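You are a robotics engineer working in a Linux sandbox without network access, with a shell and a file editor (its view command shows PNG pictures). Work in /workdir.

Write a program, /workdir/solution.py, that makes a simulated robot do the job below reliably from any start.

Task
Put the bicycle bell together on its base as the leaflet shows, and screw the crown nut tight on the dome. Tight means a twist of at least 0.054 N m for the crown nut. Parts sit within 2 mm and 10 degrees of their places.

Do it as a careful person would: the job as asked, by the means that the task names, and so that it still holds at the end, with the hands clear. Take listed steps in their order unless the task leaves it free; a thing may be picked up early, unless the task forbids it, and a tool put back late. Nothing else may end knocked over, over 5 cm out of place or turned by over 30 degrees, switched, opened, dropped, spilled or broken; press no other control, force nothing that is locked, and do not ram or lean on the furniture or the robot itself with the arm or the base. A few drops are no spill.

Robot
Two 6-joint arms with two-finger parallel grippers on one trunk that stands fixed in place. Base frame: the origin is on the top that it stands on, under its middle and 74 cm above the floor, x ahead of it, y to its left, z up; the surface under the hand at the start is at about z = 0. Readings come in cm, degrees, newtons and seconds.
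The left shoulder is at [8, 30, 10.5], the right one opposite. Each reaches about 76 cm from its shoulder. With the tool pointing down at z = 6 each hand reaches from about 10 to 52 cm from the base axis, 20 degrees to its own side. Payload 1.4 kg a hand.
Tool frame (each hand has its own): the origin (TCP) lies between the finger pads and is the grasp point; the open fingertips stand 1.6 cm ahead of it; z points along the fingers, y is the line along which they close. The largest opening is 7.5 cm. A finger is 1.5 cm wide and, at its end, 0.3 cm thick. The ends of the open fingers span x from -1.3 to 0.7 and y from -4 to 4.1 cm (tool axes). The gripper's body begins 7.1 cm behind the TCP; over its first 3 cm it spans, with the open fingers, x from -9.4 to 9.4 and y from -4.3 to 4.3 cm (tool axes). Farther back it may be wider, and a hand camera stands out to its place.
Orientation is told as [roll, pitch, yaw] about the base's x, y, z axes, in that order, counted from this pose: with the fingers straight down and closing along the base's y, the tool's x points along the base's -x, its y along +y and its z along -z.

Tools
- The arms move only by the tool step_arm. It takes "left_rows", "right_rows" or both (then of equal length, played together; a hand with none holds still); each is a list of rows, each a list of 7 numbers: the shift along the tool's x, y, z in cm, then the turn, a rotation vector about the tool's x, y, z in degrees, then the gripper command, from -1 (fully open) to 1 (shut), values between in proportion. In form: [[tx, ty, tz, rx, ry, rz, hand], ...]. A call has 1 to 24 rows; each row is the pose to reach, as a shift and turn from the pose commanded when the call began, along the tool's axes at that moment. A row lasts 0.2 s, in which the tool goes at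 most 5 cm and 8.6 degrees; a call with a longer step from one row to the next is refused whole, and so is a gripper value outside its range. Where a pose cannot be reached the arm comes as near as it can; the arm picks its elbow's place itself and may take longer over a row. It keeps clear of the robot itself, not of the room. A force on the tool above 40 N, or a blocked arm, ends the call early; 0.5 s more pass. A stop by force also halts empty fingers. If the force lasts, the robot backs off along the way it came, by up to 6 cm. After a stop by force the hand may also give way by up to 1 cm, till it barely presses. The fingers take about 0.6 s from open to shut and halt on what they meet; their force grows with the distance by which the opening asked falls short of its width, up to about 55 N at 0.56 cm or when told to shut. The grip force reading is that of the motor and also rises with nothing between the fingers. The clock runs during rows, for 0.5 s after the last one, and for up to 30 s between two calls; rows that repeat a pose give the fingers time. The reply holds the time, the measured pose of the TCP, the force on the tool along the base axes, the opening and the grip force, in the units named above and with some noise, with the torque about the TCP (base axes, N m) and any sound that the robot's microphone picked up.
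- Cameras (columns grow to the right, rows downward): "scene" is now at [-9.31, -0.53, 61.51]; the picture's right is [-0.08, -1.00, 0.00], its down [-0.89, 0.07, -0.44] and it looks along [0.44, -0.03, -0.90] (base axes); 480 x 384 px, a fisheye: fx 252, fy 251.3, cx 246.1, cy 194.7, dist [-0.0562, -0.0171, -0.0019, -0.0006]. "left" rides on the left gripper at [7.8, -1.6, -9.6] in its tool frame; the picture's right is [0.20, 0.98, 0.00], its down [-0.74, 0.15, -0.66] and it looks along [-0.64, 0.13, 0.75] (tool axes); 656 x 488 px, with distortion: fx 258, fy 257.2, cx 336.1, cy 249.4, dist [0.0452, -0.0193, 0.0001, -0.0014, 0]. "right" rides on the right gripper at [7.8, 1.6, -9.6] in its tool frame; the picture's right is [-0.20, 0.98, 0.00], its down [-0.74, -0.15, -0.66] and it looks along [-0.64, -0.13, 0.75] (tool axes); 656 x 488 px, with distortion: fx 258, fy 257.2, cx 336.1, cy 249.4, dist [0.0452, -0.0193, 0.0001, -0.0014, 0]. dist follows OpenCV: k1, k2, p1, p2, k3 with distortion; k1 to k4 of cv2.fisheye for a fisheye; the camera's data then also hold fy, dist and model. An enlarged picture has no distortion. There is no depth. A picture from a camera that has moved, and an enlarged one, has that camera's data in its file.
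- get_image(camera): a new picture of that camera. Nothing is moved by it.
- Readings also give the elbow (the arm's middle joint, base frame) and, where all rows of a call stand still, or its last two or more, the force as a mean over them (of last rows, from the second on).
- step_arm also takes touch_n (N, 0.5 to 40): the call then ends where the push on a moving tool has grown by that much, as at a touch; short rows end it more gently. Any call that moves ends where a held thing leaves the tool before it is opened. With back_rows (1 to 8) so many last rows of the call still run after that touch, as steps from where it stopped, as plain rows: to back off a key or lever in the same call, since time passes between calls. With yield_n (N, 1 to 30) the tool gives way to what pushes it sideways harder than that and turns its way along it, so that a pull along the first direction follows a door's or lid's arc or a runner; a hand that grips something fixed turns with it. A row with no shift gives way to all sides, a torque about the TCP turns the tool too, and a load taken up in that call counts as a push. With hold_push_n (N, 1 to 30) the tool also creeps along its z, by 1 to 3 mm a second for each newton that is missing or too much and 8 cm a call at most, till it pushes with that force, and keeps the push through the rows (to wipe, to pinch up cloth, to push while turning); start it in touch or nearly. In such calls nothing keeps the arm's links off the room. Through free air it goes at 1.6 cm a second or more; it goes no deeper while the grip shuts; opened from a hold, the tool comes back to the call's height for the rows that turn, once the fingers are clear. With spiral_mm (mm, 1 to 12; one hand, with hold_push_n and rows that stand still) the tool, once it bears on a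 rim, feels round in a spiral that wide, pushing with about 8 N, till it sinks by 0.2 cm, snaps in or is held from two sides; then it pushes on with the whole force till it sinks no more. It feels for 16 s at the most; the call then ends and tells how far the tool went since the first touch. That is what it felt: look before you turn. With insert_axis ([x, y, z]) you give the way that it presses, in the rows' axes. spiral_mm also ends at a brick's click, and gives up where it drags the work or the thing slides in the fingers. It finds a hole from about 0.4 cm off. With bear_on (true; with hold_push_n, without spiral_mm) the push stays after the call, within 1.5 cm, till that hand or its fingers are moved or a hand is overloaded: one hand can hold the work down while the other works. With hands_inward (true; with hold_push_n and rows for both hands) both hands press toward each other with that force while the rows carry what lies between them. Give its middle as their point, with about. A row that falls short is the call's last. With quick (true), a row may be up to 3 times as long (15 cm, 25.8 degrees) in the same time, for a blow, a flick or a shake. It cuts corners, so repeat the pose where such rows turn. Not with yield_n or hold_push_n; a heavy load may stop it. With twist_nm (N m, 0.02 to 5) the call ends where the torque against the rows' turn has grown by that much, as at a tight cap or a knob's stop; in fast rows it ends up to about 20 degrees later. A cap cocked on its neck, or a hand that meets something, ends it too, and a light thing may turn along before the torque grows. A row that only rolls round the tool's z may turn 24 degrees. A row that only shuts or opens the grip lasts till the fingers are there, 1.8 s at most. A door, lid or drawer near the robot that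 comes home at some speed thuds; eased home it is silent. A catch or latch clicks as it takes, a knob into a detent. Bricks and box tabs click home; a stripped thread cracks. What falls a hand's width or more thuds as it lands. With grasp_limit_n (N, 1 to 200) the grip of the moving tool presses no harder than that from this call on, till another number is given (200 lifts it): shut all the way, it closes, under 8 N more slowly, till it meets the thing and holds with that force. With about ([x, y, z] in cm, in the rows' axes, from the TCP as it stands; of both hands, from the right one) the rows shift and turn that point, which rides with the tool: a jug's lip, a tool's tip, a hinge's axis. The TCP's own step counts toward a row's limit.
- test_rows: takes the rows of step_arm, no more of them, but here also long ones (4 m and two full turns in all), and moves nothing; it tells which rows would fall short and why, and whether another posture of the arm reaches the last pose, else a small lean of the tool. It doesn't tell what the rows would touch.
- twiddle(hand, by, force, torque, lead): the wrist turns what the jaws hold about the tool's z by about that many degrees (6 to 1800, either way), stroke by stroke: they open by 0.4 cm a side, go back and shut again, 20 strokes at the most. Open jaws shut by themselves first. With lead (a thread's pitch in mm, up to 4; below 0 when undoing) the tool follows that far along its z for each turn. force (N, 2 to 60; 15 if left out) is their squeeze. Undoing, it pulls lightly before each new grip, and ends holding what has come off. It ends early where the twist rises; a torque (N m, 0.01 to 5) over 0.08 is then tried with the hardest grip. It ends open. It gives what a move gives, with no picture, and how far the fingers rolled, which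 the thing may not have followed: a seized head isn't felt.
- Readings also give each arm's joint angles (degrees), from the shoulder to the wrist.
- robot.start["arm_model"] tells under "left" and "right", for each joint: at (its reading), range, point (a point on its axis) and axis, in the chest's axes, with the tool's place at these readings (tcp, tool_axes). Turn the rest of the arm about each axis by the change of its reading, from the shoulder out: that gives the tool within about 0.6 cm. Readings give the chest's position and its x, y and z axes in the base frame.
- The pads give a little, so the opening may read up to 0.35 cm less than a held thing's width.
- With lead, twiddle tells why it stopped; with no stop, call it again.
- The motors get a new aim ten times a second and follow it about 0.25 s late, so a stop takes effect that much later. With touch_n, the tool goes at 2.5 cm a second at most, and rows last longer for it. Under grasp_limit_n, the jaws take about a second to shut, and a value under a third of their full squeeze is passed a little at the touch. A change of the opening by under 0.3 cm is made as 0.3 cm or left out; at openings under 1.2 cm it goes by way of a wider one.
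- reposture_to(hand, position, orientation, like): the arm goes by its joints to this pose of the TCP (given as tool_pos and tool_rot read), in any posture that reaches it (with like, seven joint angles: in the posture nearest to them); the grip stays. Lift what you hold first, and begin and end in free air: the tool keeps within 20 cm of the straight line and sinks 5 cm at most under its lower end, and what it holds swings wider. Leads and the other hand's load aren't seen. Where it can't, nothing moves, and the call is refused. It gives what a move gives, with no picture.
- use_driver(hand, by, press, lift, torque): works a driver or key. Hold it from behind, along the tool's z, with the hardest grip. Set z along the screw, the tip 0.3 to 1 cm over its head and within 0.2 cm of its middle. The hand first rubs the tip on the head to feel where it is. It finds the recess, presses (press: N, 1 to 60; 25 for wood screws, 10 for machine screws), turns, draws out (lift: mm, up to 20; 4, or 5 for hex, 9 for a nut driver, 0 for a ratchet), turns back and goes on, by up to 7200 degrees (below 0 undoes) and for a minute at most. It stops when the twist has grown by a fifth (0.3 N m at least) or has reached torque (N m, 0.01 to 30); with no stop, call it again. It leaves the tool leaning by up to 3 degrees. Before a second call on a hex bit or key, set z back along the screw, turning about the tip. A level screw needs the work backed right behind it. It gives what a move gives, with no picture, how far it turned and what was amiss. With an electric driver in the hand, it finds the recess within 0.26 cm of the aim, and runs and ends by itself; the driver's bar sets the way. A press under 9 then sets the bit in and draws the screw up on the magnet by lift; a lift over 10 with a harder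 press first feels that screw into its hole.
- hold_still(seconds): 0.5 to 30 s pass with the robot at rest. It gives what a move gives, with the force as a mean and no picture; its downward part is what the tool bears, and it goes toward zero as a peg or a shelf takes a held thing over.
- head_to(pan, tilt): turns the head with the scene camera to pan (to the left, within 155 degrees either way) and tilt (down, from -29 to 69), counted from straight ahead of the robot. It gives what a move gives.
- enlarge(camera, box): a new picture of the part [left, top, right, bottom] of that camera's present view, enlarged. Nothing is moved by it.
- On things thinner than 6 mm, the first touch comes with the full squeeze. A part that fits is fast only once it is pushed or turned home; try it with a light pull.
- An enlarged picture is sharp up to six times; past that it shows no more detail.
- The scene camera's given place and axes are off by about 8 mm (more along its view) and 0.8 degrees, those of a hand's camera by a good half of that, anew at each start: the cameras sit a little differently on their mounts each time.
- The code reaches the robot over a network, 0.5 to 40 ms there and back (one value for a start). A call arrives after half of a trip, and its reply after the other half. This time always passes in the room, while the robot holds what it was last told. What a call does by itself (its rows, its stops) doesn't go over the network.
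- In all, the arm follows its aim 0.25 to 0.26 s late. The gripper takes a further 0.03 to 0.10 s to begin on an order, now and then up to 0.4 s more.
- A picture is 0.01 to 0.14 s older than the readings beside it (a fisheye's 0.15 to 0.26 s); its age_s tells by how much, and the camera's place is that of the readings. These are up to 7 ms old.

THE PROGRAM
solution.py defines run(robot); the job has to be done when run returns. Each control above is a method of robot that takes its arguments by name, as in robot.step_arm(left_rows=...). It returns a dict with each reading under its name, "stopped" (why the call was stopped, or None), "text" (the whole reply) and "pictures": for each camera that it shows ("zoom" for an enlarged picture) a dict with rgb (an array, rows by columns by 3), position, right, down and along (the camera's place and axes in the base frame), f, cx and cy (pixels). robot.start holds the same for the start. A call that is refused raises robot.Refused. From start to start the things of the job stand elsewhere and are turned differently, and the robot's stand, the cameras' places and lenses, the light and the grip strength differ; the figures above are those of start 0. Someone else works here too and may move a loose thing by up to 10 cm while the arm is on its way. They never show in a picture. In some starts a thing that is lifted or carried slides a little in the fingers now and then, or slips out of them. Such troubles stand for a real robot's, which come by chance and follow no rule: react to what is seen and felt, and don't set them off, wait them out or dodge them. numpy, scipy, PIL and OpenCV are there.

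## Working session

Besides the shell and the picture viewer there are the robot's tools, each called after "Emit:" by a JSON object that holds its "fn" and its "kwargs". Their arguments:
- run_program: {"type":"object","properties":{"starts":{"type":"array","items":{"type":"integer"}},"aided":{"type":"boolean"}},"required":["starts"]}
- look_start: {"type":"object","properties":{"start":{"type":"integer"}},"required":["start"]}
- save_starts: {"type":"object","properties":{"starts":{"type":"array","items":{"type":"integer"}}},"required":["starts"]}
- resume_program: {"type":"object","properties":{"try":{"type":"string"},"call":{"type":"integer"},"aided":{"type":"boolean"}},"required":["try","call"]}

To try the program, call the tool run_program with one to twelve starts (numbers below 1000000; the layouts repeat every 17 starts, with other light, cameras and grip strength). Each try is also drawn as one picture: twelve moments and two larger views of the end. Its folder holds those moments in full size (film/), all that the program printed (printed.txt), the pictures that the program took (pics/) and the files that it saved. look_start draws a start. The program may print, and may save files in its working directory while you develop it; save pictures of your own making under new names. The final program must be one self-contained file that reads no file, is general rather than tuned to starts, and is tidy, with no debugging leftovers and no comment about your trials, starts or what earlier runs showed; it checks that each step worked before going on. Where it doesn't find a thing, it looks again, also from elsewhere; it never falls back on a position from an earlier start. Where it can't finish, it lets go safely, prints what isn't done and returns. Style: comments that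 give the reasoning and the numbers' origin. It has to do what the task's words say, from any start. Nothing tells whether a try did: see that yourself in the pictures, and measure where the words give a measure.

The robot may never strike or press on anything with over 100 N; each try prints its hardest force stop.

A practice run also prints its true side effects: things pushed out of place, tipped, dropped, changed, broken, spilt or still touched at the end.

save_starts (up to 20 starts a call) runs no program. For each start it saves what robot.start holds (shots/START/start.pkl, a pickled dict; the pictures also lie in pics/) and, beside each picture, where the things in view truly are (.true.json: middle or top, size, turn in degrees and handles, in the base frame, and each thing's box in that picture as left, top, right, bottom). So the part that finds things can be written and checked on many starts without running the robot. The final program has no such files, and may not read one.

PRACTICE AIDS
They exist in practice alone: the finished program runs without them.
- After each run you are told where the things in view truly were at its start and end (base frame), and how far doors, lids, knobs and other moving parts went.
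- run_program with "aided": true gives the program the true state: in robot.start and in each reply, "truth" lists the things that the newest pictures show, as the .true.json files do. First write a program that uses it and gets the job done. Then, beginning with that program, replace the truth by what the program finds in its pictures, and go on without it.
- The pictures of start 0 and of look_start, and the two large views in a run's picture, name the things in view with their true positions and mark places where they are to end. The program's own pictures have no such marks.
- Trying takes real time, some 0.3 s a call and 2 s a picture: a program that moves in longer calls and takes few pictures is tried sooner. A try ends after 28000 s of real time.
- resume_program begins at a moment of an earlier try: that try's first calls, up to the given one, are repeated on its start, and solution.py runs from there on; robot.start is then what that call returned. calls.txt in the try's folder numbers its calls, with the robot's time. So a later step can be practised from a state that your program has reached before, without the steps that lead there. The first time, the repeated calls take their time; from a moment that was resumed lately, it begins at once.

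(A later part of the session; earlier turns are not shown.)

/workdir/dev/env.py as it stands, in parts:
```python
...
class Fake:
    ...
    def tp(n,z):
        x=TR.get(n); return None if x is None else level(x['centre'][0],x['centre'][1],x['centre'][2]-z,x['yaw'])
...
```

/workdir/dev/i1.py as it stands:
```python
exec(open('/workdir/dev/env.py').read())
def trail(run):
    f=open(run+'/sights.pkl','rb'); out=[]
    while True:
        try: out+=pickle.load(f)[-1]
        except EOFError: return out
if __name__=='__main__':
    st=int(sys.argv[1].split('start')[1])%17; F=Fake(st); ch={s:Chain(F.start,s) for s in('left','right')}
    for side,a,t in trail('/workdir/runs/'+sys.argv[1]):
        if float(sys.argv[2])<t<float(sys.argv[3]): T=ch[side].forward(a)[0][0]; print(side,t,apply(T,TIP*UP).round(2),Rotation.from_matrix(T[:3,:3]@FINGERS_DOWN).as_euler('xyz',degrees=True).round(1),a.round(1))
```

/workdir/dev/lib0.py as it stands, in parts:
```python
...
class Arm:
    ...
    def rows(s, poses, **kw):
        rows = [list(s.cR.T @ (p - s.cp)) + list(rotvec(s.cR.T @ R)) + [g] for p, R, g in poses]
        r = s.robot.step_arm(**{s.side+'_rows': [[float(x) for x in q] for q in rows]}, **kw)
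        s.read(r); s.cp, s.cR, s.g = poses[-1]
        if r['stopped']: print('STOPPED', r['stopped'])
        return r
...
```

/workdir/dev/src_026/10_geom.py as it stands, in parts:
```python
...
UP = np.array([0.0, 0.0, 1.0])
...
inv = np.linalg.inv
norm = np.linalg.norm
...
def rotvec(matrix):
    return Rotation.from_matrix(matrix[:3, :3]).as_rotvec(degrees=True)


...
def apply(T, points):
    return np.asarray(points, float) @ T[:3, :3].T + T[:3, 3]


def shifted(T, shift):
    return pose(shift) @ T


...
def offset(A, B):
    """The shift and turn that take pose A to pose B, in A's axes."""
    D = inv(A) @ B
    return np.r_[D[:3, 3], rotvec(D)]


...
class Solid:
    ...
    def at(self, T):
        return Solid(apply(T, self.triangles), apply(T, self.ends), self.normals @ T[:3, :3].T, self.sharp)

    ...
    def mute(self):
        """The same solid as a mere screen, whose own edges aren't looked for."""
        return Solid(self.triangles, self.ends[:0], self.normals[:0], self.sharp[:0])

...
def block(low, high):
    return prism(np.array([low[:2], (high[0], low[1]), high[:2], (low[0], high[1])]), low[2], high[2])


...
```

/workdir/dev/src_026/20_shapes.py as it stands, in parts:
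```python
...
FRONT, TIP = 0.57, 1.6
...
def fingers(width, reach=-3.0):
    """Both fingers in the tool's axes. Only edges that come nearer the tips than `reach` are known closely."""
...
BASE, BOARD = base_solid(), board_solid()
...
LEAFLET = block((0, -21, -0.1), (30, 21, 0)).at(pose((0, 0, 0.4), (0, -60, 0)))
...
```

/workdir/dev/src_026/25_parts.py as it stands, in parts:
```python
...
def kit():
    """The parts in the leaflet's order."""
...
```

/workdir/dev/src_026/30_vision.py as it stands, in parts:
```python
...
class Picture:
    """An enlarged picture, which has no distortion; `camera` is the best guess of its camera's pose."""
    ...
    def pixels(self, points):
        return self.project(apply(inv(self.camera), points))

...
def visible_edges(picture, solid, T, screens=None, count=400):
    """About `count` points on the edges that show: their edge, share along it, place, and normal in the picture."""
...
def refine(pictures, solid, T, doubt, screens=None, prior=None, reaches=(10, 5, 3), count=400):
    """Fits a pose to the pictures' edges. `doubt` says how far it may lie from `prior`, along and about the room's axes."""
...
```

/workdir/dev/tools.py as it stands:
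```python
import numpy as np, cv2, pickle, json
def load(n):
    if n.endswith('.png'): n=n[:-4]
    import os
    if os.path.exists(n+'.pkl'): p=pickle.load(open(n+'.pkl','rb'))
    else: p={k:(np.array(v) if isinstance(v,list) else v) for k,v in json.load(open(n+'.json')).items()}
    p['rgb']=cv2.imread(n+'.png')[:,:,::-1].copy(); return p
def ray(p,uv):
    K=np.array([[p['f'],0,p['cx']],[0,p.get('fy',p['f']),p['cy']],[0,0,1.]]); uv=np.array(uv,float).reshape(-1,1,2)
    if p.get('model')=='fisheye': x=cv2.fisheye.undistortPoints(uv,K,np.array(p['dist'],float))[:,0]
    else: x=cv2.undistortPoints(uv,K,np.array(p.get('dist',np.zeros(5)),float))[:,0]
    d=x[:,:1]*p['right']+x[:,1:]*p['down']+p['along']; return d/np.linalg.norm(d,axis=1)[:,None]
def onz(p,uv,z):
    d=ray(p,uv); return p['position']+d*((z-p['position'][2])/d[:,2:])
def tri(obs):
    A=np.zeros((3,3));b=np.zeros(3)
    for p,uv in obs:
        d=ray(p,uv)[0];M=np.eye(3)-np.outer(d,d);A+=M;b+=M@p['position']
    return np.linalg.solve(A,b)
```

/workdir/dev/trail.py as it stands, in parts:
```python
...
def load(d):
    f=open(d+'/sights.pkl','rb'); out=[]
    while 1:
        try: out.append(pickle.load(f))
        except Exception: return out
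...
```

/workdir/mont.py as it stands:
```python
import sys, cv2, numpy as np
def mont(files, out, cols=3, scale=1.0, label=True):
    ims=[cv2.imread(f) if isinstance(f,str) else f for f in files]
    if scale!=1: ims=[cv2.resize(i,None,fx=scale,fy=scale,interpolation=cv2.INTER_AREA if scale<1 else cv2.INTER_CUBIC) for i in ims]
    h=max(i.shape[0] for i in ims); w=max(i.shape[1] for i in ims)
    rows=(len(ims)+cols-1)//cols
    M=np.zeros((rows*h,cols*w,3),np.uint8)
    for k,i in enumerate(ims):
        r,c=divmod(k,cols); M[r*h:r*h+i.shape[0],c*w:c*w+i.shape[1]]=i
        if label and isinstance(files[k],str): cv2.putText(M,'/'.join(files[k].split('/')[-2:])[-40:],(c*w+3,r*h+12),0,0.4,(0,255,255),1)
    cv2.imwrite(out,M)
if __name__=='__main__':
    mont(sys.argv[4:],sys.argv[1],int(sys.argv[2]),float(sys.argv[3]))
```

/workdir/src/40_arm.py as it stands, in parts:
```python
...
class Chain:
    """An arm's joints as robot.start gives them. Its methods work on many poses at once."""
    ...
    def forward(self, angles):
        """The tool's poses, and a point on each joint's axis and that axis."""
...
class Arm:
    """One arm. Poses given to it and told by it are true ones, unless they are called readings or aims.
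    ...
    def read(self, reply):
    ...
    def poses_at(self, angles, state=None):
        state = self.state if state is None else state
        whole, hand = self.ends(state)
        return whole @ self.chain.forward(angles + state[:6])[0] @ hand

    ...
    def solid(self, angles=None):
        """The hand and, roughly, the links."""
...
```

Emit:
{"fn": "run_program", "kwargs": {"starts": [162,163,166,170,174]}}

```text
start 162: the program ran to its end; ended at 191 s after 169 calls; force stops 0; side effects: none; picture: runs/027_start162/film.png
truly, at the start (base frame, cm): thumb lever middle [33.7, 6.5, 2.2], turned -90.0 degrees; lever spring middle [38.8, 7.7, 0.3], turned 74.0 degrees; rotor arm middle [20.7, -10.2, 1.9], turned -64.0 degrees; bell dome middle [29.2, -17.8, 2.0], turned 12.0 degrees; crown nut middle [36.3, -29.8, 0.5], turned -20.0 degrees; bell leaflet middle [52.8, -11.4, 13.3], turned -87.0 degrees; bell base middle [28.0, -7.0, 5.7], turned -90.0 degrees; bell board middle [28.0, -7.0, 1.0], turned -90.0 degrees; inner tube box middle [39.0, 70.0, -4.8], turned -97.0 degrees
truly, at the end (base frame, cm): thumb lever middle [33.7, 6.5, 2.2], turned -90.0 degrees; lever spring middle [38.8, 7.7, 0.3], turned 74.0 degrees; keeper link middle [27.0, 1.5, 1.9], turned 0.0 degrees; rotor arm middle [20.7, -10.2, 1.9], turned -64.0 degrees; striker ring middle [21.8, -15.5, 1.9], turned -90.0 degrees; striker ring middle [21.8, -20.5, 1.9], turned -90.0 degrees; bell dome middle [29.2, -17.8, 2.0], turned 12.0 degrees; crown nut middle [36.3, -29.8, 0.5], turned -20.0 degrees; bell base middle [28.0, -7.0, 5.7], turned -90.0 degrees; bell board middle [28.0, -7.0, 1.0], turned -90.0 degrees; inner tube box middle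 [39.0, 70.0, -4.8], turned -97.0 degrees; bell leaflet middle [52.8, -11.4, 13.3], turned -87.0 degrees

start 163: the program ran to its end; ended at 189 s after 160 calls; force stops 0; side effects: none; picture: runs/027_start163/film.png
truly, at the start (base frame, cm): thumb lever middle [33.7, 6.5, 2.2], turned -90.0 degrees; lever spring middle [38.8, -17.6, 0.9], turned 148.0 degrees; rotor arm middle [14.6, 4.5, 1.0], turned 157.0 degrees; bell dome middle [31.8, -29.8, 1.1], turned -12.0 degrees; bell leaflet middle [51.8, -12.6, 13.3], turned -93.0 degrees; bell base middle [28.0, -7.0, 5.7], turned -90.0 degrees; bell board middle [28.0, -7.0, 1.0], turned -90.0 degrees; inner tube box middle [39.0, 70.0, -4.8], turned -97.0 degrees
truly, at the end (base frame, cm): thumb lever middle [33.7, 6.5, 2.2], turned -90.0 degrees; lever spring middle [38.8, -17.6, 0.9], turned 148.0 degrees; rotor arm middle [14.6, 4.5, 1.0], turned 157.0 degrees; striker ring middle [21.8, -20.5, 1.9], turned -90.0 degrees; bell dome middle [31.8, -29.8, 1.1], turned -12.0 degrees; crown nut middle [34.7, -9.2, 1.4], turned 136.0 degrees; bell base middle [28.0, -7.0, 5.7], turned -90.0 degrees; bell board middle [28.0, -7.0, 1.0], turned -90.0 degrees; inner tube box middle [39.0, 70.0, -4.8], turned -97.0 degrees; bell leaflet middle [51.8, -12.6, 13.3], turned -93.0 degrees

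start 166: the program ran to its end; ended at 184 s after 153 calls; force stops 0; side effects: none; picture: runs/027_start166/film.png
truly, at the start (base frame, cm): thumb lever middle [38.7, 11.5, 2.2], turned -90.0 degrees; lever spring middle [31.8, 17.2, 0.3], turned 1.0 degrees; rotor arm middle [20.2, -1.7, 1.0], turned 3.0 degrees; bell dome middle [32.9, -13.0, 2.0], turned 65.0 degrees; crown nut middle [44.0, 8.2, 0.7], turned 91.0 degrees; bell leaflet middle [58.1, -8.0, 13.3], turned -88.0 degrees; bell base middle [33.0, -2.0, 5.7], turned -90.0 degrees; bell board middle [33.0, -2.0, 1.0], turned -90.0 degrees
truly, at the end (base frame, cm): thumb lever middle [38.7, 11.5, 2.2], turned -90.0 degrees; lever spring middle [31.8, 17.2, 0.3], turned 1.0 degrees; striker ring middle [26.8, -15.5, 1.9], turned -90.0 degrees; bell dome middle [35.7, -14.2, 2.0], turned 66.0 degrees; crown nut middle [44.0, 8.2, 0.7], turned 91.0 degrees; bell base middle [33.0, -2.0, 5.7], turned -90.0 degrees; bell board middle [33.0, -2.0, 1.0], turned -90.0 degrees; inner tube box middle [44.0, 75.0, -4.8], turned -97.0 degrees

start 170: the program ran to its end; ended at 184 s after 152 calls; force stops 0; side effects: none; picture: runs/027_start170/film.png
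truly, at the start (base frame, cm): thumb lever middle [38.7, 11.5, 2.2], turned -90.0 degrees; rotor arm middle [22.1, -1.4, 1.0], turned -146.0 degrees; bell dome middle [34.1, -20.1, 1.7], turned -92.0 degrees; crown nut middle [42.3, -5.4, 1.4], turned 138.0 degrees; bell leaflet middle [57.9, 7.7, 13.3], turned -85.0 degrees; bell base middle [33.0, -2.0, 5.7], turned -90.0 degrees; bell board middle [33.0, -2.0, 1.0], turned -90.0 degrees
truly, at the end (base frame, cm): thumb lever middle [38.7, 11.5, 2.2], turned -90.0 degrees; lever spring middle [31.4, -11.3, 1.2], turned -36.0 degrees; rotor arm middle [22.1, -1.4, 1.0], turned -146.0 degrees; striker ring middle [26.8, -10.5, 1.9], turned -90.0 degrees; striker ring middle [26.8, -15.5, 1.9], turned -90.0 degrees; bell dome middle [34.1, -20.1, 1.7], turned -92.0 degrees; crown nut middle [42.3, -5.4, 1.4], turned 138.0 degrees; bell base middle [33.0, -2.0, 5.7], turned -90.0 degrees; bell board middle [33.0, -2.0, 1.0], turned -90.0 degrees; inner tube box middle [44.0, 75.0, -4.8], turned -97.0 degrees

start 174: the program ran to its end; ended at 181 s after 158 calls; force stops 0; side effects: none; picture: runs/027_start174/film.png
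truly, at the start (base frame, cm): thumb lever middle [38.7, 11.5, 2.2], turned -90.0 degrees; lever spring middle [41.7, 17.0, 0.3], turned -139.0 degrees; rotor arm middle [17.6, -3.7, 1.0], turned 156.0 degrees; bell dome middle [41.3, -0.4, 2.0], turned 96.0 degrees; crown nut middle [40.9, -14.5, 1.4], turned 45.0 degrees; bell leaflet middle [59.0, -8.7, 13.3], turned -92.0 degrees; bell base middle [33.0, -2.0, 5.6], turned -90.0 degrees; bell board middle [33.0, -2.0, 1.0], turned -90.0 degrees
truly, at the end (base frame, cm): thumb lever middle [38.7, 11.5, 2.2], turned -90.0 degrees; lever spring middle [41.7, 17.0, 0.3], turned -139.0 degrees; rotor arm middle [17.6, -3.7, 1.0], turned 156.0 degrees; striker ring middle [26.8, -10.5, 1.9], turned -90.0 degrees; striker ring middle [26.8, -15.5, 1.9], turned -90.0 degrees; bell dome middle [41.3, -0.4, 2.0], turned 96.0 degrees; crown nut middle [40.9, -14.5, 1.4], turned 45.0 degrees; bell base middle [33.0, -2.0, 5.6], turned -90.0 degrees; bell board middle [33.0, -2.0, 1.0], turned -90.0 degrees; inner tube box middle [44.0, 75.0, -4.8], turned -97.0 degrees
```

```bash
cd /workdir; cat > dev/i2.py <<'E'
exec(open('/workdir/dev/env.py').read())
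def wide(run):
    d=f'/workdir/runs/{run}'; out,bell,board,leaflet,places,start=pickle.load(open(d+'/wide.pkl','rb'))
    for n,o in enumerate(out):
        o['pic']=Picture(dict(o['data'],rgb=cv2.imread(f'{d}/w{n:02d}.png')[:,:,::-1]),o['camera']); o['tool']=o['camera']@inv(o['mount'])
    parts={p.name:p for p in kit()}; sol=None
    for k,T in places.items():
        s=parts[k].solid.at(inv(bell)@T).mute(); sol=s if sol is None else sol+s
    return out,bell,board,leaflet,sol,start
def over(pic,solid,T,screens=None,col=(0,255,0),im=None,n=600):
    im=np.clip((pic.rgb/255)**.7*255,0,255).astype(np.uint8)[:,:,::-1].copy() if im is None else im
    for u in np.round(pic.pixels(apply(T,visible_edges(pic,solid,T,screens,n)[2]))).astype(int): im[u[1],u[0]]=col
    return im
RUNS=[f'027_start{k}' for k in(162,163,166,170,174)]
if __name__=='__main__':
    ims=[]
    for run in RUNS:
        out,bell,board,leaflet,sol,start=wide(run); cal=[o for o in out if o['kind']=='cal']
        scr=BASE.at(bell)+sol.at(bell)
        for o in cal: scr=scr
        fs=[refine([o['pic']],BOARD,board,(.3,.3,.01,.01,.01,1),scr+fingers(o['width']).at(o['tool']),reaches=(6,3)) for o in cal]
        f=refine([o['pic'] for o in cal],BOARD,board,(.3,.3,.01,.01,.01,1),scr,reaches=(6,3))
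        print(run,'head',offset(bell,board),'hands',offset(bell,f.T),f.support,[ (round(x.support,2),offset(bell,x.T)[[0,1,5]].round(2).tolist()) for x in fs],out[0]['pic'].f)
        for o in (cal[0],out[12]): ims.append(over(o['pic'],BOARD+BASE,bell))
    mont(ims[:6],'/workdir/v.png',2,1)
E
python3 dev/i2.py
```

```text
027_start162 head [-0.006  0.002  0.     0.     0.    -0.222] hands [-0.    -0.012  0.005 -0.003  0.006 -0.003] 0.7529810252572066 [(np.float64(0.85), [-0.04, 0.01, -0.05]), (np.float64(0.7), [0.02, -0.13, -0.06]), (np.float64(0.9), [-0.05, 0.02, -0.07]), (np.float64(0.84), [-0.04, 0.02, -0.1]), (np.float64(0.85), [-0.02, -0.11, -0.1]), (np.float64(0.83), [0.01, -0.04, -0.12]), (np.float64(0.86), [0.04, -0.0, -0.08]), (np.float64(0.8), [-0.01, -0.04, 0.08])] [254. 254.]
027_start163 head [-0.015  0.005  0.     0.     0.     0.02 ] hands [ 0.001 -0.01  -0.004 -0.     0.007 -0.034] 0.7741254667348441 [(np.float64(0.84), [-0.02, 0.02, 0.04]), (np.float64(0.82), [0.02, 0.03, -0.05]), (np.float64(0.94), [-0.04, -0.01, -0.08]), (np.float64(0.83), [-0.01, -0.01, -0.1]), (np.float64(0.75), [-0.03, -0.09, -0.19]), (np.float64(0.75), [0.01, -0.05, -0.09]), (np.float64(0.86), [0.03, -0.01, -0.06]), (np.float64(0.84), [-0.02, -0.04, 0.06])] [254. 254.]
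027_start166 head [ 0.052  0.006  0.     0.     0.    -0.043] hands [ 0.002 -0.015  0.002 -0.002  0.007  0.047] 0.7921764650590202 [(np.float64(0.85), [-0.04, 0.02, 0.09]), (np.float64(0.8), [0.03, -0.03, 0.02]), (np.float64(0.93), [-0.04, 0.01, -0.05]), (np.float64(0.84), [-0.02, 0.01, -0.08]), (np.float64(0.87), [-0.01, -0.06, -0.14]), (np.float64(0.78), [-0.0, -0.05, -0.05]), (np.float64(0.93), [0.03, 0.01, -0.07]), (np.float64(0.88), [-0.0, -0.03, 0.13])] [254. 254.]
027_start170 head [-0.063  0.022  0.     0.     0.    -0.021] hands [ 0.005 -0.011  0.006 -0.001  0.006  0.026] 0.7901960185514137 [(np.float64(0.88), [-0.01, -0.01, 0.03]), (np.float64(0.79), [0.01, 0.0, 0.12]), (np.float64(0.91), [-0.04, -0.0, -0.07]), (np.float64(0.9), [-0.02, 0.01, -0.1]), (np.float64(0.86), [-0.0, -0.05, -0.09]), (np.float64(0.79), [0.02, -0.02, -0.04]), (np.float64(0.88), [0.03, 0.01, -0.06]), (np.float64(0.84), [0.02, -0.03, 0.09])] [254. 254.]
027_start174 head [0.016 0.018 0.    0.    0.    0.222] hands [ 0.002 -0.016  0.01   0.003  0.006  0.069] 0.7798751662372246 [(np.float64(0.84), [-0.05, 0.01, 0.15]), (np.float64(0.78), [0.02, -0.02, 0.04]), (np.float64(0.92), [-0.03, -0.0, -0.02]), (np.float64(0.82), [-0.02, 0.01, -0.07]), (np.float64(0.77), [0.03, -0.06, -0.04]), (np.float64(0.87), [-0.01, -0.03, 0.1]), (np.float64(0.77), [0.01, 0.01, 0.12]), (np.float64(0.91), [0.01, -0.02, -0.01])] [254. 254.]
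```

View /workdir/v.png

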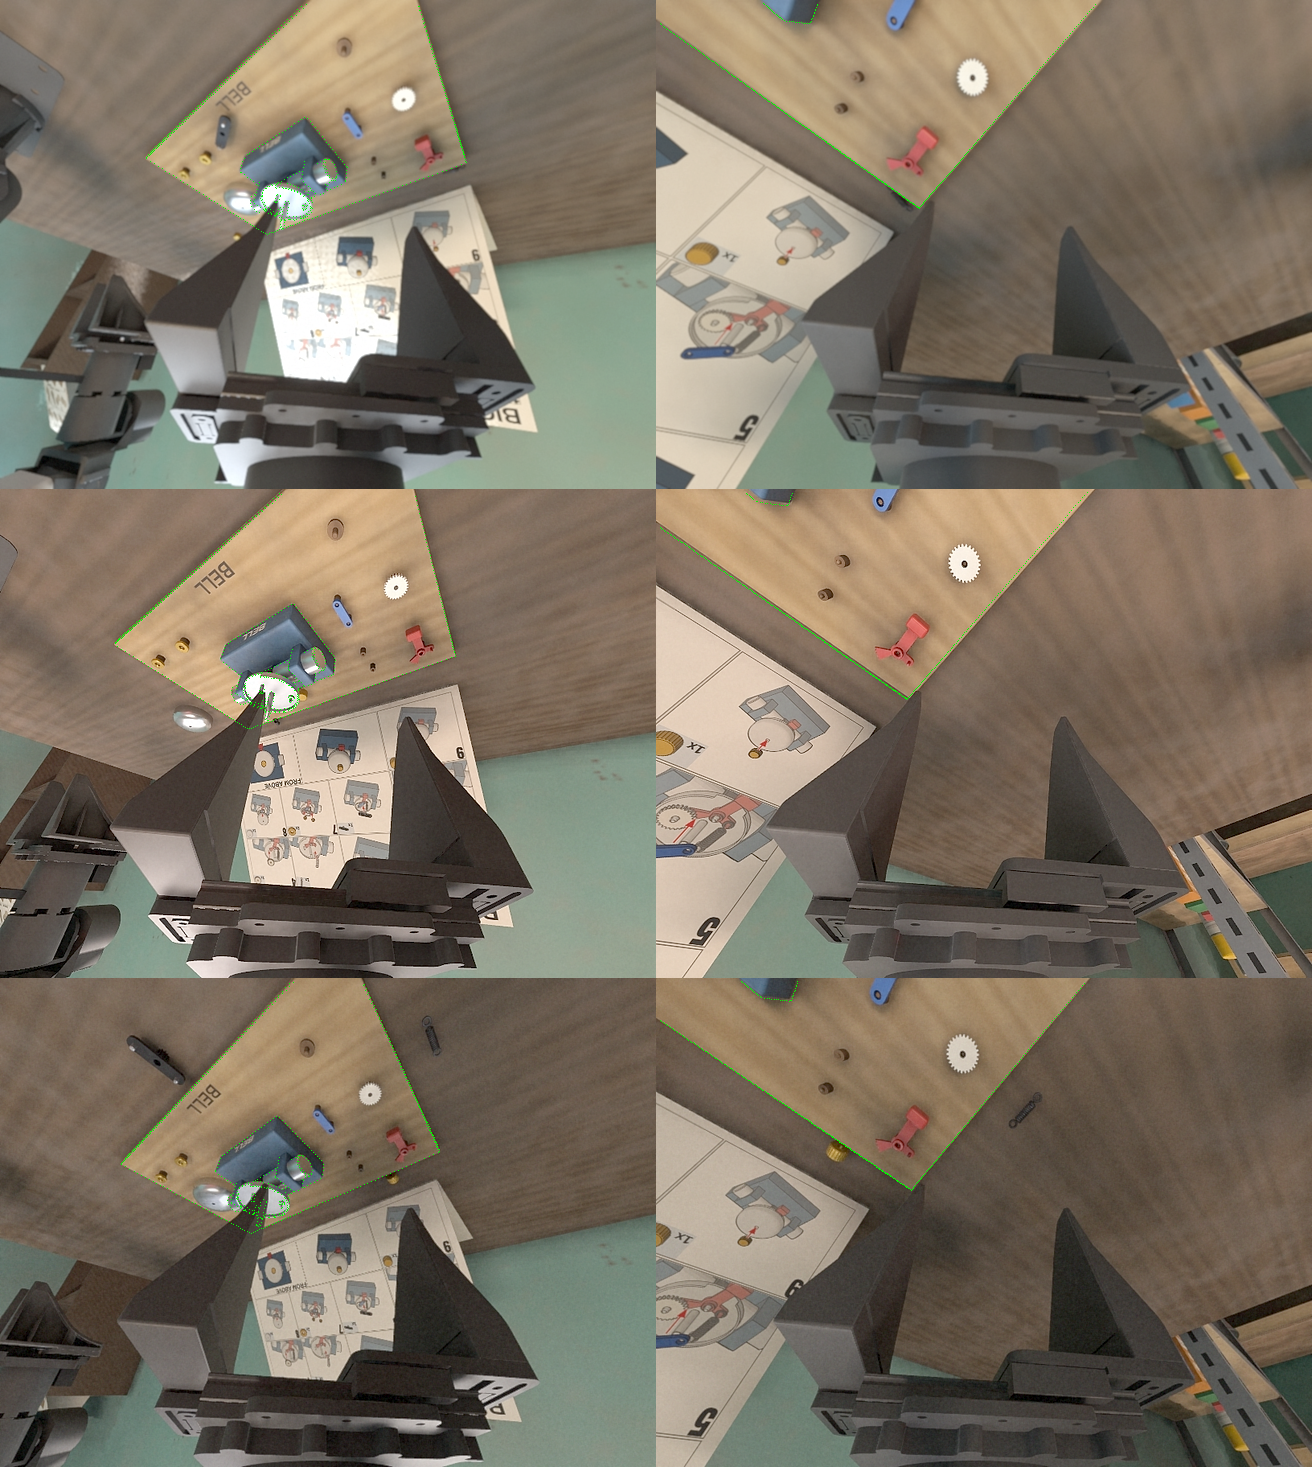

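```bash
cd /workdir; cat > dev/i3.py <<'E'
exec(open('/workdir/dev/i2.py').read().split("if __name__")[0])
res={}
for run in RUNS:
    out,bell,board,leaflet,sol,start=wide(run); kitS=BASE+BOARD.at(inv(bell)@board)+sol+LEAFLET.at(inv(bell)@leaflet).mute(); rows=[]; t0=time.time()
    for n,o in enumerate(out):
        scr=(fingers(o['width'])+block((-9.4,-4.4,-12),(1,4.4,-6))).at(o['tool']); tip=apply(o['tool'],TIP*UP)
        fits=[refine([o['pic']],kitS,shifted(bell,s),(1.5,1.5,1.5,2,2,2),scr,bell,(14,7,3),300) for s in .7*np.r_[[(0,0,0)],np.eye(3),-np.eye(3)]]
        f=max(fits,key=lambda f:f.support); o['fit']=f
        if f.count:
            q=apply(inv(f.T),tip); J=np.c_[np.eye(3),-np.radians(np.cross(np.eye(3),q)).T*-1]; sd=np.sqrt(np.diag(J@f.covariance@J.T))
            err=apply(bell@inv(f.T),tip)-tip
            if run in(RUNS[0],RUNS[3]) and o['kind']=='far': print(n,o['side'][0],tip.round(0),f'sup {f.support:.2f} {fits[0].support:.2f} n {f.count}','err',err.round(2),'sd',sd.round(2),rotvec(bell@inv(f.T)).round(1),round(max(norm(apply(bell@inv(g.T),tip)-tip-err) for g in fits if g.support>f.support-.04),2))
        rows.append(dict({k:v for k,v in o.items() if k not in('pic','fit')},T=f.T,sup=f.support,n=f.count,C=f.covariance))
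    res[run]=(rows,bell,start); print(run,(time.time()-t0)/len(out))
pickle.dump(res,open('/workdir/dev/far.pkl','wb'))
E
OMP_NUM_THREADS=1 python3 dev/i3.py
```

```text
8 l [25. 14.  3.] sup 0.79 0.79 n 237 err [-0.02  0.11 -0.01] sd [0.02 0.03 0.07] [-0.6  0.  -0.3] 0.01
9 l [13. 11.  9.] sup 0.84 0.84 n 99 err [ 0.12  0.14 -0.19] sd [0.08 0.06 0.2 ] [-0.4 -0.5 -0.1] 0.1
10 l [18. -9.  3.] sup 0.79 0.79 n 183 err [ 0.08  0.2  -0.03] sd [0.02 0.02 0.04] [ 0.2 -0.   0.3] 0.04
12 l [30. 12.  9.] sup 0.99 0.99 n 226 err [ 0.05  0.03 -0.13] sd [0.03 0.03 0.06] [-0.5 -0.3 -0.1] 0.0
13 l [13.  2.  9.] sup 0.80 0.80 n 270 err [ 0.1   0.14 -0.04] sd [0.02 0.04 0.03] [ 0.  -0.2  0.1] 0.01
14 l [27.  1.  9.] sup 0.89 0.89 n 325 err [ 0.15  0.03 -0.04] sd [0.02 0.02 0.02] [-0.2 -0.1 -0.1] 0.0
15 l [32. 13.  9.] sup 0.94 0.94 n 172 err [ 0.16 -0.   -0.08] sd [0.06 0.02 0.07] [-0.1 -0.1 -0.3] 0.01
16 l [33. 14.  9.] sup 0.95 0.95 n 164 err [ 0.18  0.09 -0.04] sd [0.07 0.02 0.06] [-0.3 -0.1 -0.1] 0.0
17 l [36. 19.  3.] sup 0.91 0.91 n 99 err [ 0.1   0.1  -0.09] sd [0.09 0.07 0.06] [-0.8 -0.2  0. ] 0.02
18 l [34.  9.  3.] sup 0.85 0.85 n 197 err [ 0.06  0.05 -0.04] sd [0.03 0.03 0.04] [-0.4 -0.2 -0.1] 0.01
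19 l [24.  8.  3.] sup 0.88 0.88 n 176 err [ 0.06  0.08 -0.03] sd [0.01 0.01 0.01] [-0.2 -0.2 -0.1] 0.0
21 l [15.  0. 10.] sup 0.73 0.73 n 233 err [0.03 0.19 0.01] sd [0.02 0.03 0.05] [ 0.2 -0.2  0.2] 0.18
22 r [ 27. -26.   9.] sup 0.83 0.83 n 290 err [ 0.08  0.09 -0.13] sd [0.05 0.02 0.07] [ 0.4  0.1 -0.3] 0.01
23 r [ 19. -28.   9.] sup 0.80 0.80 n 156 err [ 0.31  0.28 -0.13] sd [0.03 0.04 0.06] [-0.1  0.  -0.1] 0.0
24 r [ 31. -23.   3.] sup 0.92 0.86 n 180 err [-0.08 -0.08 -0.72] sd [0.44 0.09 0.14] [ 0.5 -0.1 -0. ] 0.24
25 r [ 12. -14.   3.] sup 0.95 0.95 n 238 err [ 0.23 -0.38 -0.09] sd [0.01 0.03 0.03] [-0.2  0.  -0.1] 0.26
26 r [ 34. -12.  10.] sup 0.90 0.90 n 286 err [-0.04  0.06 -0.02] sd [0.02 0.03 0.02] [-0.1  0.3 -0. ] 0.0
27 r [ 21. -35.   3.] sup 1.00 1.00 n 153 err [0.02 0.97 4.42] sd [1.5  0.03 1.52] [-8.9 -0.   0. ] 0.03
28 r [ 30. -27.   9.] sup 1.00 1.00 n 256 err [ 0.08  0.48 -0.01] sd [0.87 0.3  1.26] [ 0.  -0.1 -0.2] 0.02
29 r [ 13. -13.   3.] sup 0.87 0.87 n 252 err [ 0.06 -0.07 -0.16] sd [0.04 0.03 0.06] [ 0.  -0.7  0. ] 0.0
30 r [16. -4.  3.] sup 0.83 0.82 n 130 err [-0.01 -0.04 -0.01] sd [0.02 0.05 0.05] [-0.4 -0.4 -0. ] 0.03
31 r [ 30. -29.   3.] sup 0.91 0.91 n 137 err [ 0.09  0.26 -0.13] sd [0.03 0.03 0.04] [ 0.4 -0.1 -0.3] 0.0
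32 r [40. -1. 10.] sup 0.91 0.70 n 210 err [-0.33  0.39 -0.03] sd [0.04 0.06 0.07] [ 0.2 -0.  -0.1] 0.0
33 r [ 18. -16.   3.] sup 0.80 0.80 n 221 err [ 0.08  0.05 -0.07] sd [0.02 0.02 0.04] [-0.2 -0.3 -0. ] 0.01
34 r [38. -7.  3.] sup 0.85 0.85 n 250 err [-0.15  0.18 -0.01] sd [0.01 0.02 0.02] [-0.2  0.2  0.1] 0.0
35 r [ 16. -13.   9.] sup 0.80 0.80 n 330 err [-0.05 -0.13 -0.07] sd [0.02 0.04 0.05] [ 0.1 -0.4 -0.1] 0.01
027_start162 0.30591711070802474
027_start163 0.2784111102422078
027_start166 0.2880758974287245
8 l [30. 19.  3.] sup 0.85 0.85 n 183 err [-0.13  0.04  0.03] sd [0.02 0.03 0.06] [-0.6  0.1 -0. ] 0.0
9 l [18. 16.  9.] sup 0.76 0.76 n 111 err [-0.12  0.13  0.12] sd [0.08 0.06 0.2 ] [-0.1  0.1  0.2] 0.09
10 l [23. -4.  3.] sup 0.76 0.76 n 192 err [-0.11  0.26 -0.01] sd [0.01 0.01 0.03] [0.5 0.3 0.2] 0.0
11 l [35. 17.  9.] sup 1.00 1.00 n 200 err [ 0.27 -0.09  0.06] sd [0.04 0.03 0.06] [-0.4  0.2  0.2] 0.01
12 l [18.  7.  9.] sup 0.86 0.86 n 267 err [0.14 0.31 0.02] sd [0.02 0.04 0.03] [0.4 0.1 0.3] 0.01
13 l [42. 10.  3.] sup 0.76 0.76 n 196 err [ 0.13  0.07 -0.01] sd [0.01 0.01 0.02] [-0.4  0.1  0.3] 0.01
14 l [32.  6.  9.] sup 0.88 0.88 n 315 err [ 0.09  0.04 -0.03] sd [0.02 0.02 0.02] [0.1 0.4 0. ] 0.0
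15 l [37. 18.  9.] sup 0.94 0.94 n 194 err [ 0.14  0.1  -0.02] sd [0.06 0.02 0.07] [-0.5  0.3 -0.1] 0.01
16 l [31. -3. 10.] sup 0.87 0.87 n 281 err [ 0.13  0.09 -0.09] sd [0.01 0.01 0.02] [ 0.3  0.1 -0. ] 0.0
17 l [38. 19.  9.] sup 0.93 0.92 n 187 err [0.09 0.07 0.03] sd [0.06 0.02 0.06] [-0.5  0.1 -0.1] 0.01
18 l [40. 24.  3.] sup 0.94 0.94 n 105 err [ 0.08  0.16 -0.04] sd [0.07 0.05 0.05] [-0.9 -0.   0.2] 1.18
19 l [39. 13.  3.] sup 0.87 0.87 n 231 err [0.02 0.12 0.  ] sd [0.03 0.02 0.03] [-0.2 -0.  -0.1] 0.0
20 l [21. -6.  3.] sup 0.80 0.80 n 230 err [-0.14  0.23 -0.17] sd [0.03 0.03 0.04] [ 0.5 -0.   0.1] 0.04
22 r [ 40. -14.   3.] sup 0.77 0.76 n 182 err [-0.07  0.14 -0.08] sd [0.02 0.01 0.02] [0.1 0.2 0. ] 0.01
23 r [ 32. -21.   9.] sup 0.85 0.85 n 281 err [ 0.03  0.05 -0.02] sd [0.05 0.02 0.06] [0.4 0.3 0.3] 0.0
24 r [ 22. -29.   3.] sup 0.90 0.90 n 120 err [ 0.34  0.31 -0.33] sd [0.35 0.16 0.41] [ 0.3 -0.2  0. ] 0.2
25 r [ 24. -24.   9.] sup 0.73 0.71 n 140 err [ 0.12  0.13 -0.06] sd [0.02 0.04 0.09] [-0.  -0.2 -0.1] 0.46
26 r [ 28. -16.   3.] sup 0.88 0.88 n 127 err [-0.12  0.15 -0.03] sd [0.03 0.01 0.02] [ 0.5  0.3 -0.2] 0.01
27 r [17. -9.  3.] sup 0.96 0.94 n 233 err [ 0.04 -0.47 -0.02] sd [0.01 0.03 0.03] [ 0.  -0.5  0.1] 0.26
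28 r [39. -7. 10.] sup 0.86 0.86 n 290 err [ 0.02  0.01 -0.08] sd [0.02 0.03 0.02] [ 0.1  0.1 -0.2] 0.01
30 r [ 35. -22.   9.] sup 0.99 0.99 n 195 err [ 0.05  0.24 -0.07] sd [0.91 0.22 1.24] [ 0.2  0.  -0. ] 0.0
31 r [18. -8.  3.] sup 0.81 0.81 n 217 err [ 0.   -0.04 -0.13] sd [0.04 0.04 0.05] [ 0.3 -0.7  0.4] 0.03
32 r [21.  1.  3.] sup 0.83 0.80 n 123 err [-0.47 -1.13  0.88] sd [0.02 0.11 0.07] [2.6 2.6 2. ] 1.41
33 r [45.  4. 10.] sup 0.89 0.89 n 178 err [ 0.12 -0.22 -0.52] sd [0.03 0.07 0.07] [-1.7 -0.2 -1.2] 2.29
34 r [ 23. -11.   3.] sup 0.75 0.75 n 168 err [ 0.01  0.02 -0.07] sd [0.02 0.02 0.05] [ 0.2 -0.7  0.1] 0.1
35 r [ 45. -22.   3.] sup 0.92 0.92 n 69 err [-0.    0.17  0.02] sd [0.03 0.07 0.09] [ 0.5 -0.3 -0.1] 0.65
027_start170 0.287199682659573
027_start174 0.30769100454118514
```

```bash
cd /workdir; cat > dev/i4.py <<'E'
exec(open('/workdir/dev/i1.py').read().split("if __name__")[0])
from scipy.optimize import least_squares
res=pickle.load(open('/workdir/dev/far.pkl','rb'))
def feats(a,ang):
    T,p,ax=a.chain.forward(ang); T,p,ax=T[0],p[0],ax[0]
    ms=[((p[1]+p[2])/2,1.),((p[2]+p[3])/2,.7),(p[4],.5),(apply(T,(0,0,-10)),1.)]; tq=np.zeros(6)
    for j in range(6):
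        for k,(c,m) in enumerate(ms):
            if j<=(1,2,4,5)[k]: tq[j]+=np.cross(c-p[j],-UP*m)@ax[j]
    return tq/30
for run,(rows,bell,start) in res.items():
    F=Fake(int(run.split('start')[1])%17)
    for side in('left','right'):
        a=Arm(F,side); a.chain=Chain(start,side); D=[]; prev=None
        for o in rows:
            if o['side']!=side: continue
            dirn=np.zeros(6) if prev is None else np.sign(o['angles']-prev); prev=o['angles']
            if o['n']<100 or o['sup']<.72: continue
            tool=o['camera']@inv(o['mount']); true=bell@inv(o['T'])@tool; d=offset(tool,true)
            if norm(d[:3])>.65 or norm(d[3:])>1.3: continue
            D.append((o['angles'],inv(tool)@o['T'],np.linalg.cholesky(inv(2*o['C']+np.diag([.03,.03,.03,.08,.08,.08])**2)).T,feats(a,o['angles']),true,o,dirn))
        line=f'{run} {side} n{len(D)}'
        for name,use in(('base',(0,0)),('sag',(1,0))):
            def r(x,tips=False):
                st=np.r_[x[:18],np.zeros(6)]; out=[];tp=[]
                for ang,seen,W,tq,true,o,dirn in D:
                    T=a.poses_at(ang+use[0]*x[18:24]*tq,st)[0]; out.append(W@offset(bell,T@seen)); tp.append(apply(T,TIP*UP)-apply(true,TIP*UP))
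                return np.array(tp) if tips else np.r_[np.concatenate(out),x[:18]/a.SPREAD[:18],x[18:]/2]
            s=least_squares(r,np.zeros(24),loss='soft_l1'); line+=f' | {name} cost {s.cost:.0f} tip {np.median(np.abs(r(s.x,1)),0).round(2)}'+(f' {s.x[19:23].round(2)}' if use[0] else '')
        print(line, 'online',np.median(np.abs([apply(o['camera']@inv(o['mount']),TIP*UP)-apply(t,TIP*UP) for *_,t,o,_ in D[4:]]),0).round(2))
E
OMP_NUM_THREADS=1 python3 dev/i4.py
```

```text
027_start162 left n14 | base cost 40 tip [0.03 0.03 0.04] | sag cost 35 tip [0.03 0.03 0.03] [0.2  0.14 0.59 0.56] online [0.07 0.09 0.04]
027_start162 right n16 | base cost 25 tip [0.04 0.02 0.04] | sag cost 21 tip [0.04 0.01 0.03] [ 0.09 -0.18  0.78 -0.04] online [0.08 0.15 0.07]
027_start163 left n16 | base cost 47 tip [0.05 0.03 0.04] | sag cost 43 tip [0.04 0.03 0.03] [0.12 0.22 0.36 1.29] online [0.2  0.08 0.05]
027_start163 right n15 | base cost 26 tip [0.03 0.03 0.04] | sag cost 24 tip [0.03 0.03 0.04] [ 0.04 -0.04  0.87  0.47] online [0.26 0.2  0.12]
027_start166 left n17 | base cost 40 tip [0.04 0.03 0.02] | sag cost 35 tip [0.04 0.04 0.01] [ 0.03 -0.01  1.56  1.49] online [0.09 0.06 0.06]
027_start166 right n16 | base cost 45 tip [0.04 0.02 0.08] | sag cost 39 tip [0.03 0.03 0.07] [ 0.04 -0.41  1.9   2.06] online [0.18 0.09 0.08]
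027_start170 left n17 | base cost 54 tip [0.04 0.04 0.03] | sag cost 48 tip [0.04 0.03 0.02] [0.09 0.03 1.2  2.13] online [0.13 0.1  0.03]
027_start170 right n14 | base cost 46 tip [0.03 0.03 0.04] | sag cost 38 tip [0.04 0.02 0.03] [0.15 0.1  1.23 1.83] online [0.04 0.14 0.07]
027_start174 left n16 | base cost 34 tip [0.03 0.04 0.03] | sag cost 29 tip [0.03 0.03 0.02] [ 0.08 -0.06  1.3   1.84] online [0.19 0.14 0.02]
027_start174 right n12 | base cost 38 tip [0.04 0.05 0.03] | sag cost 35 tip [0.03 0.05 0.03] [ 0.09 -0.15  0.99  2.15] online [0.27 0.16 0.2 ]
```

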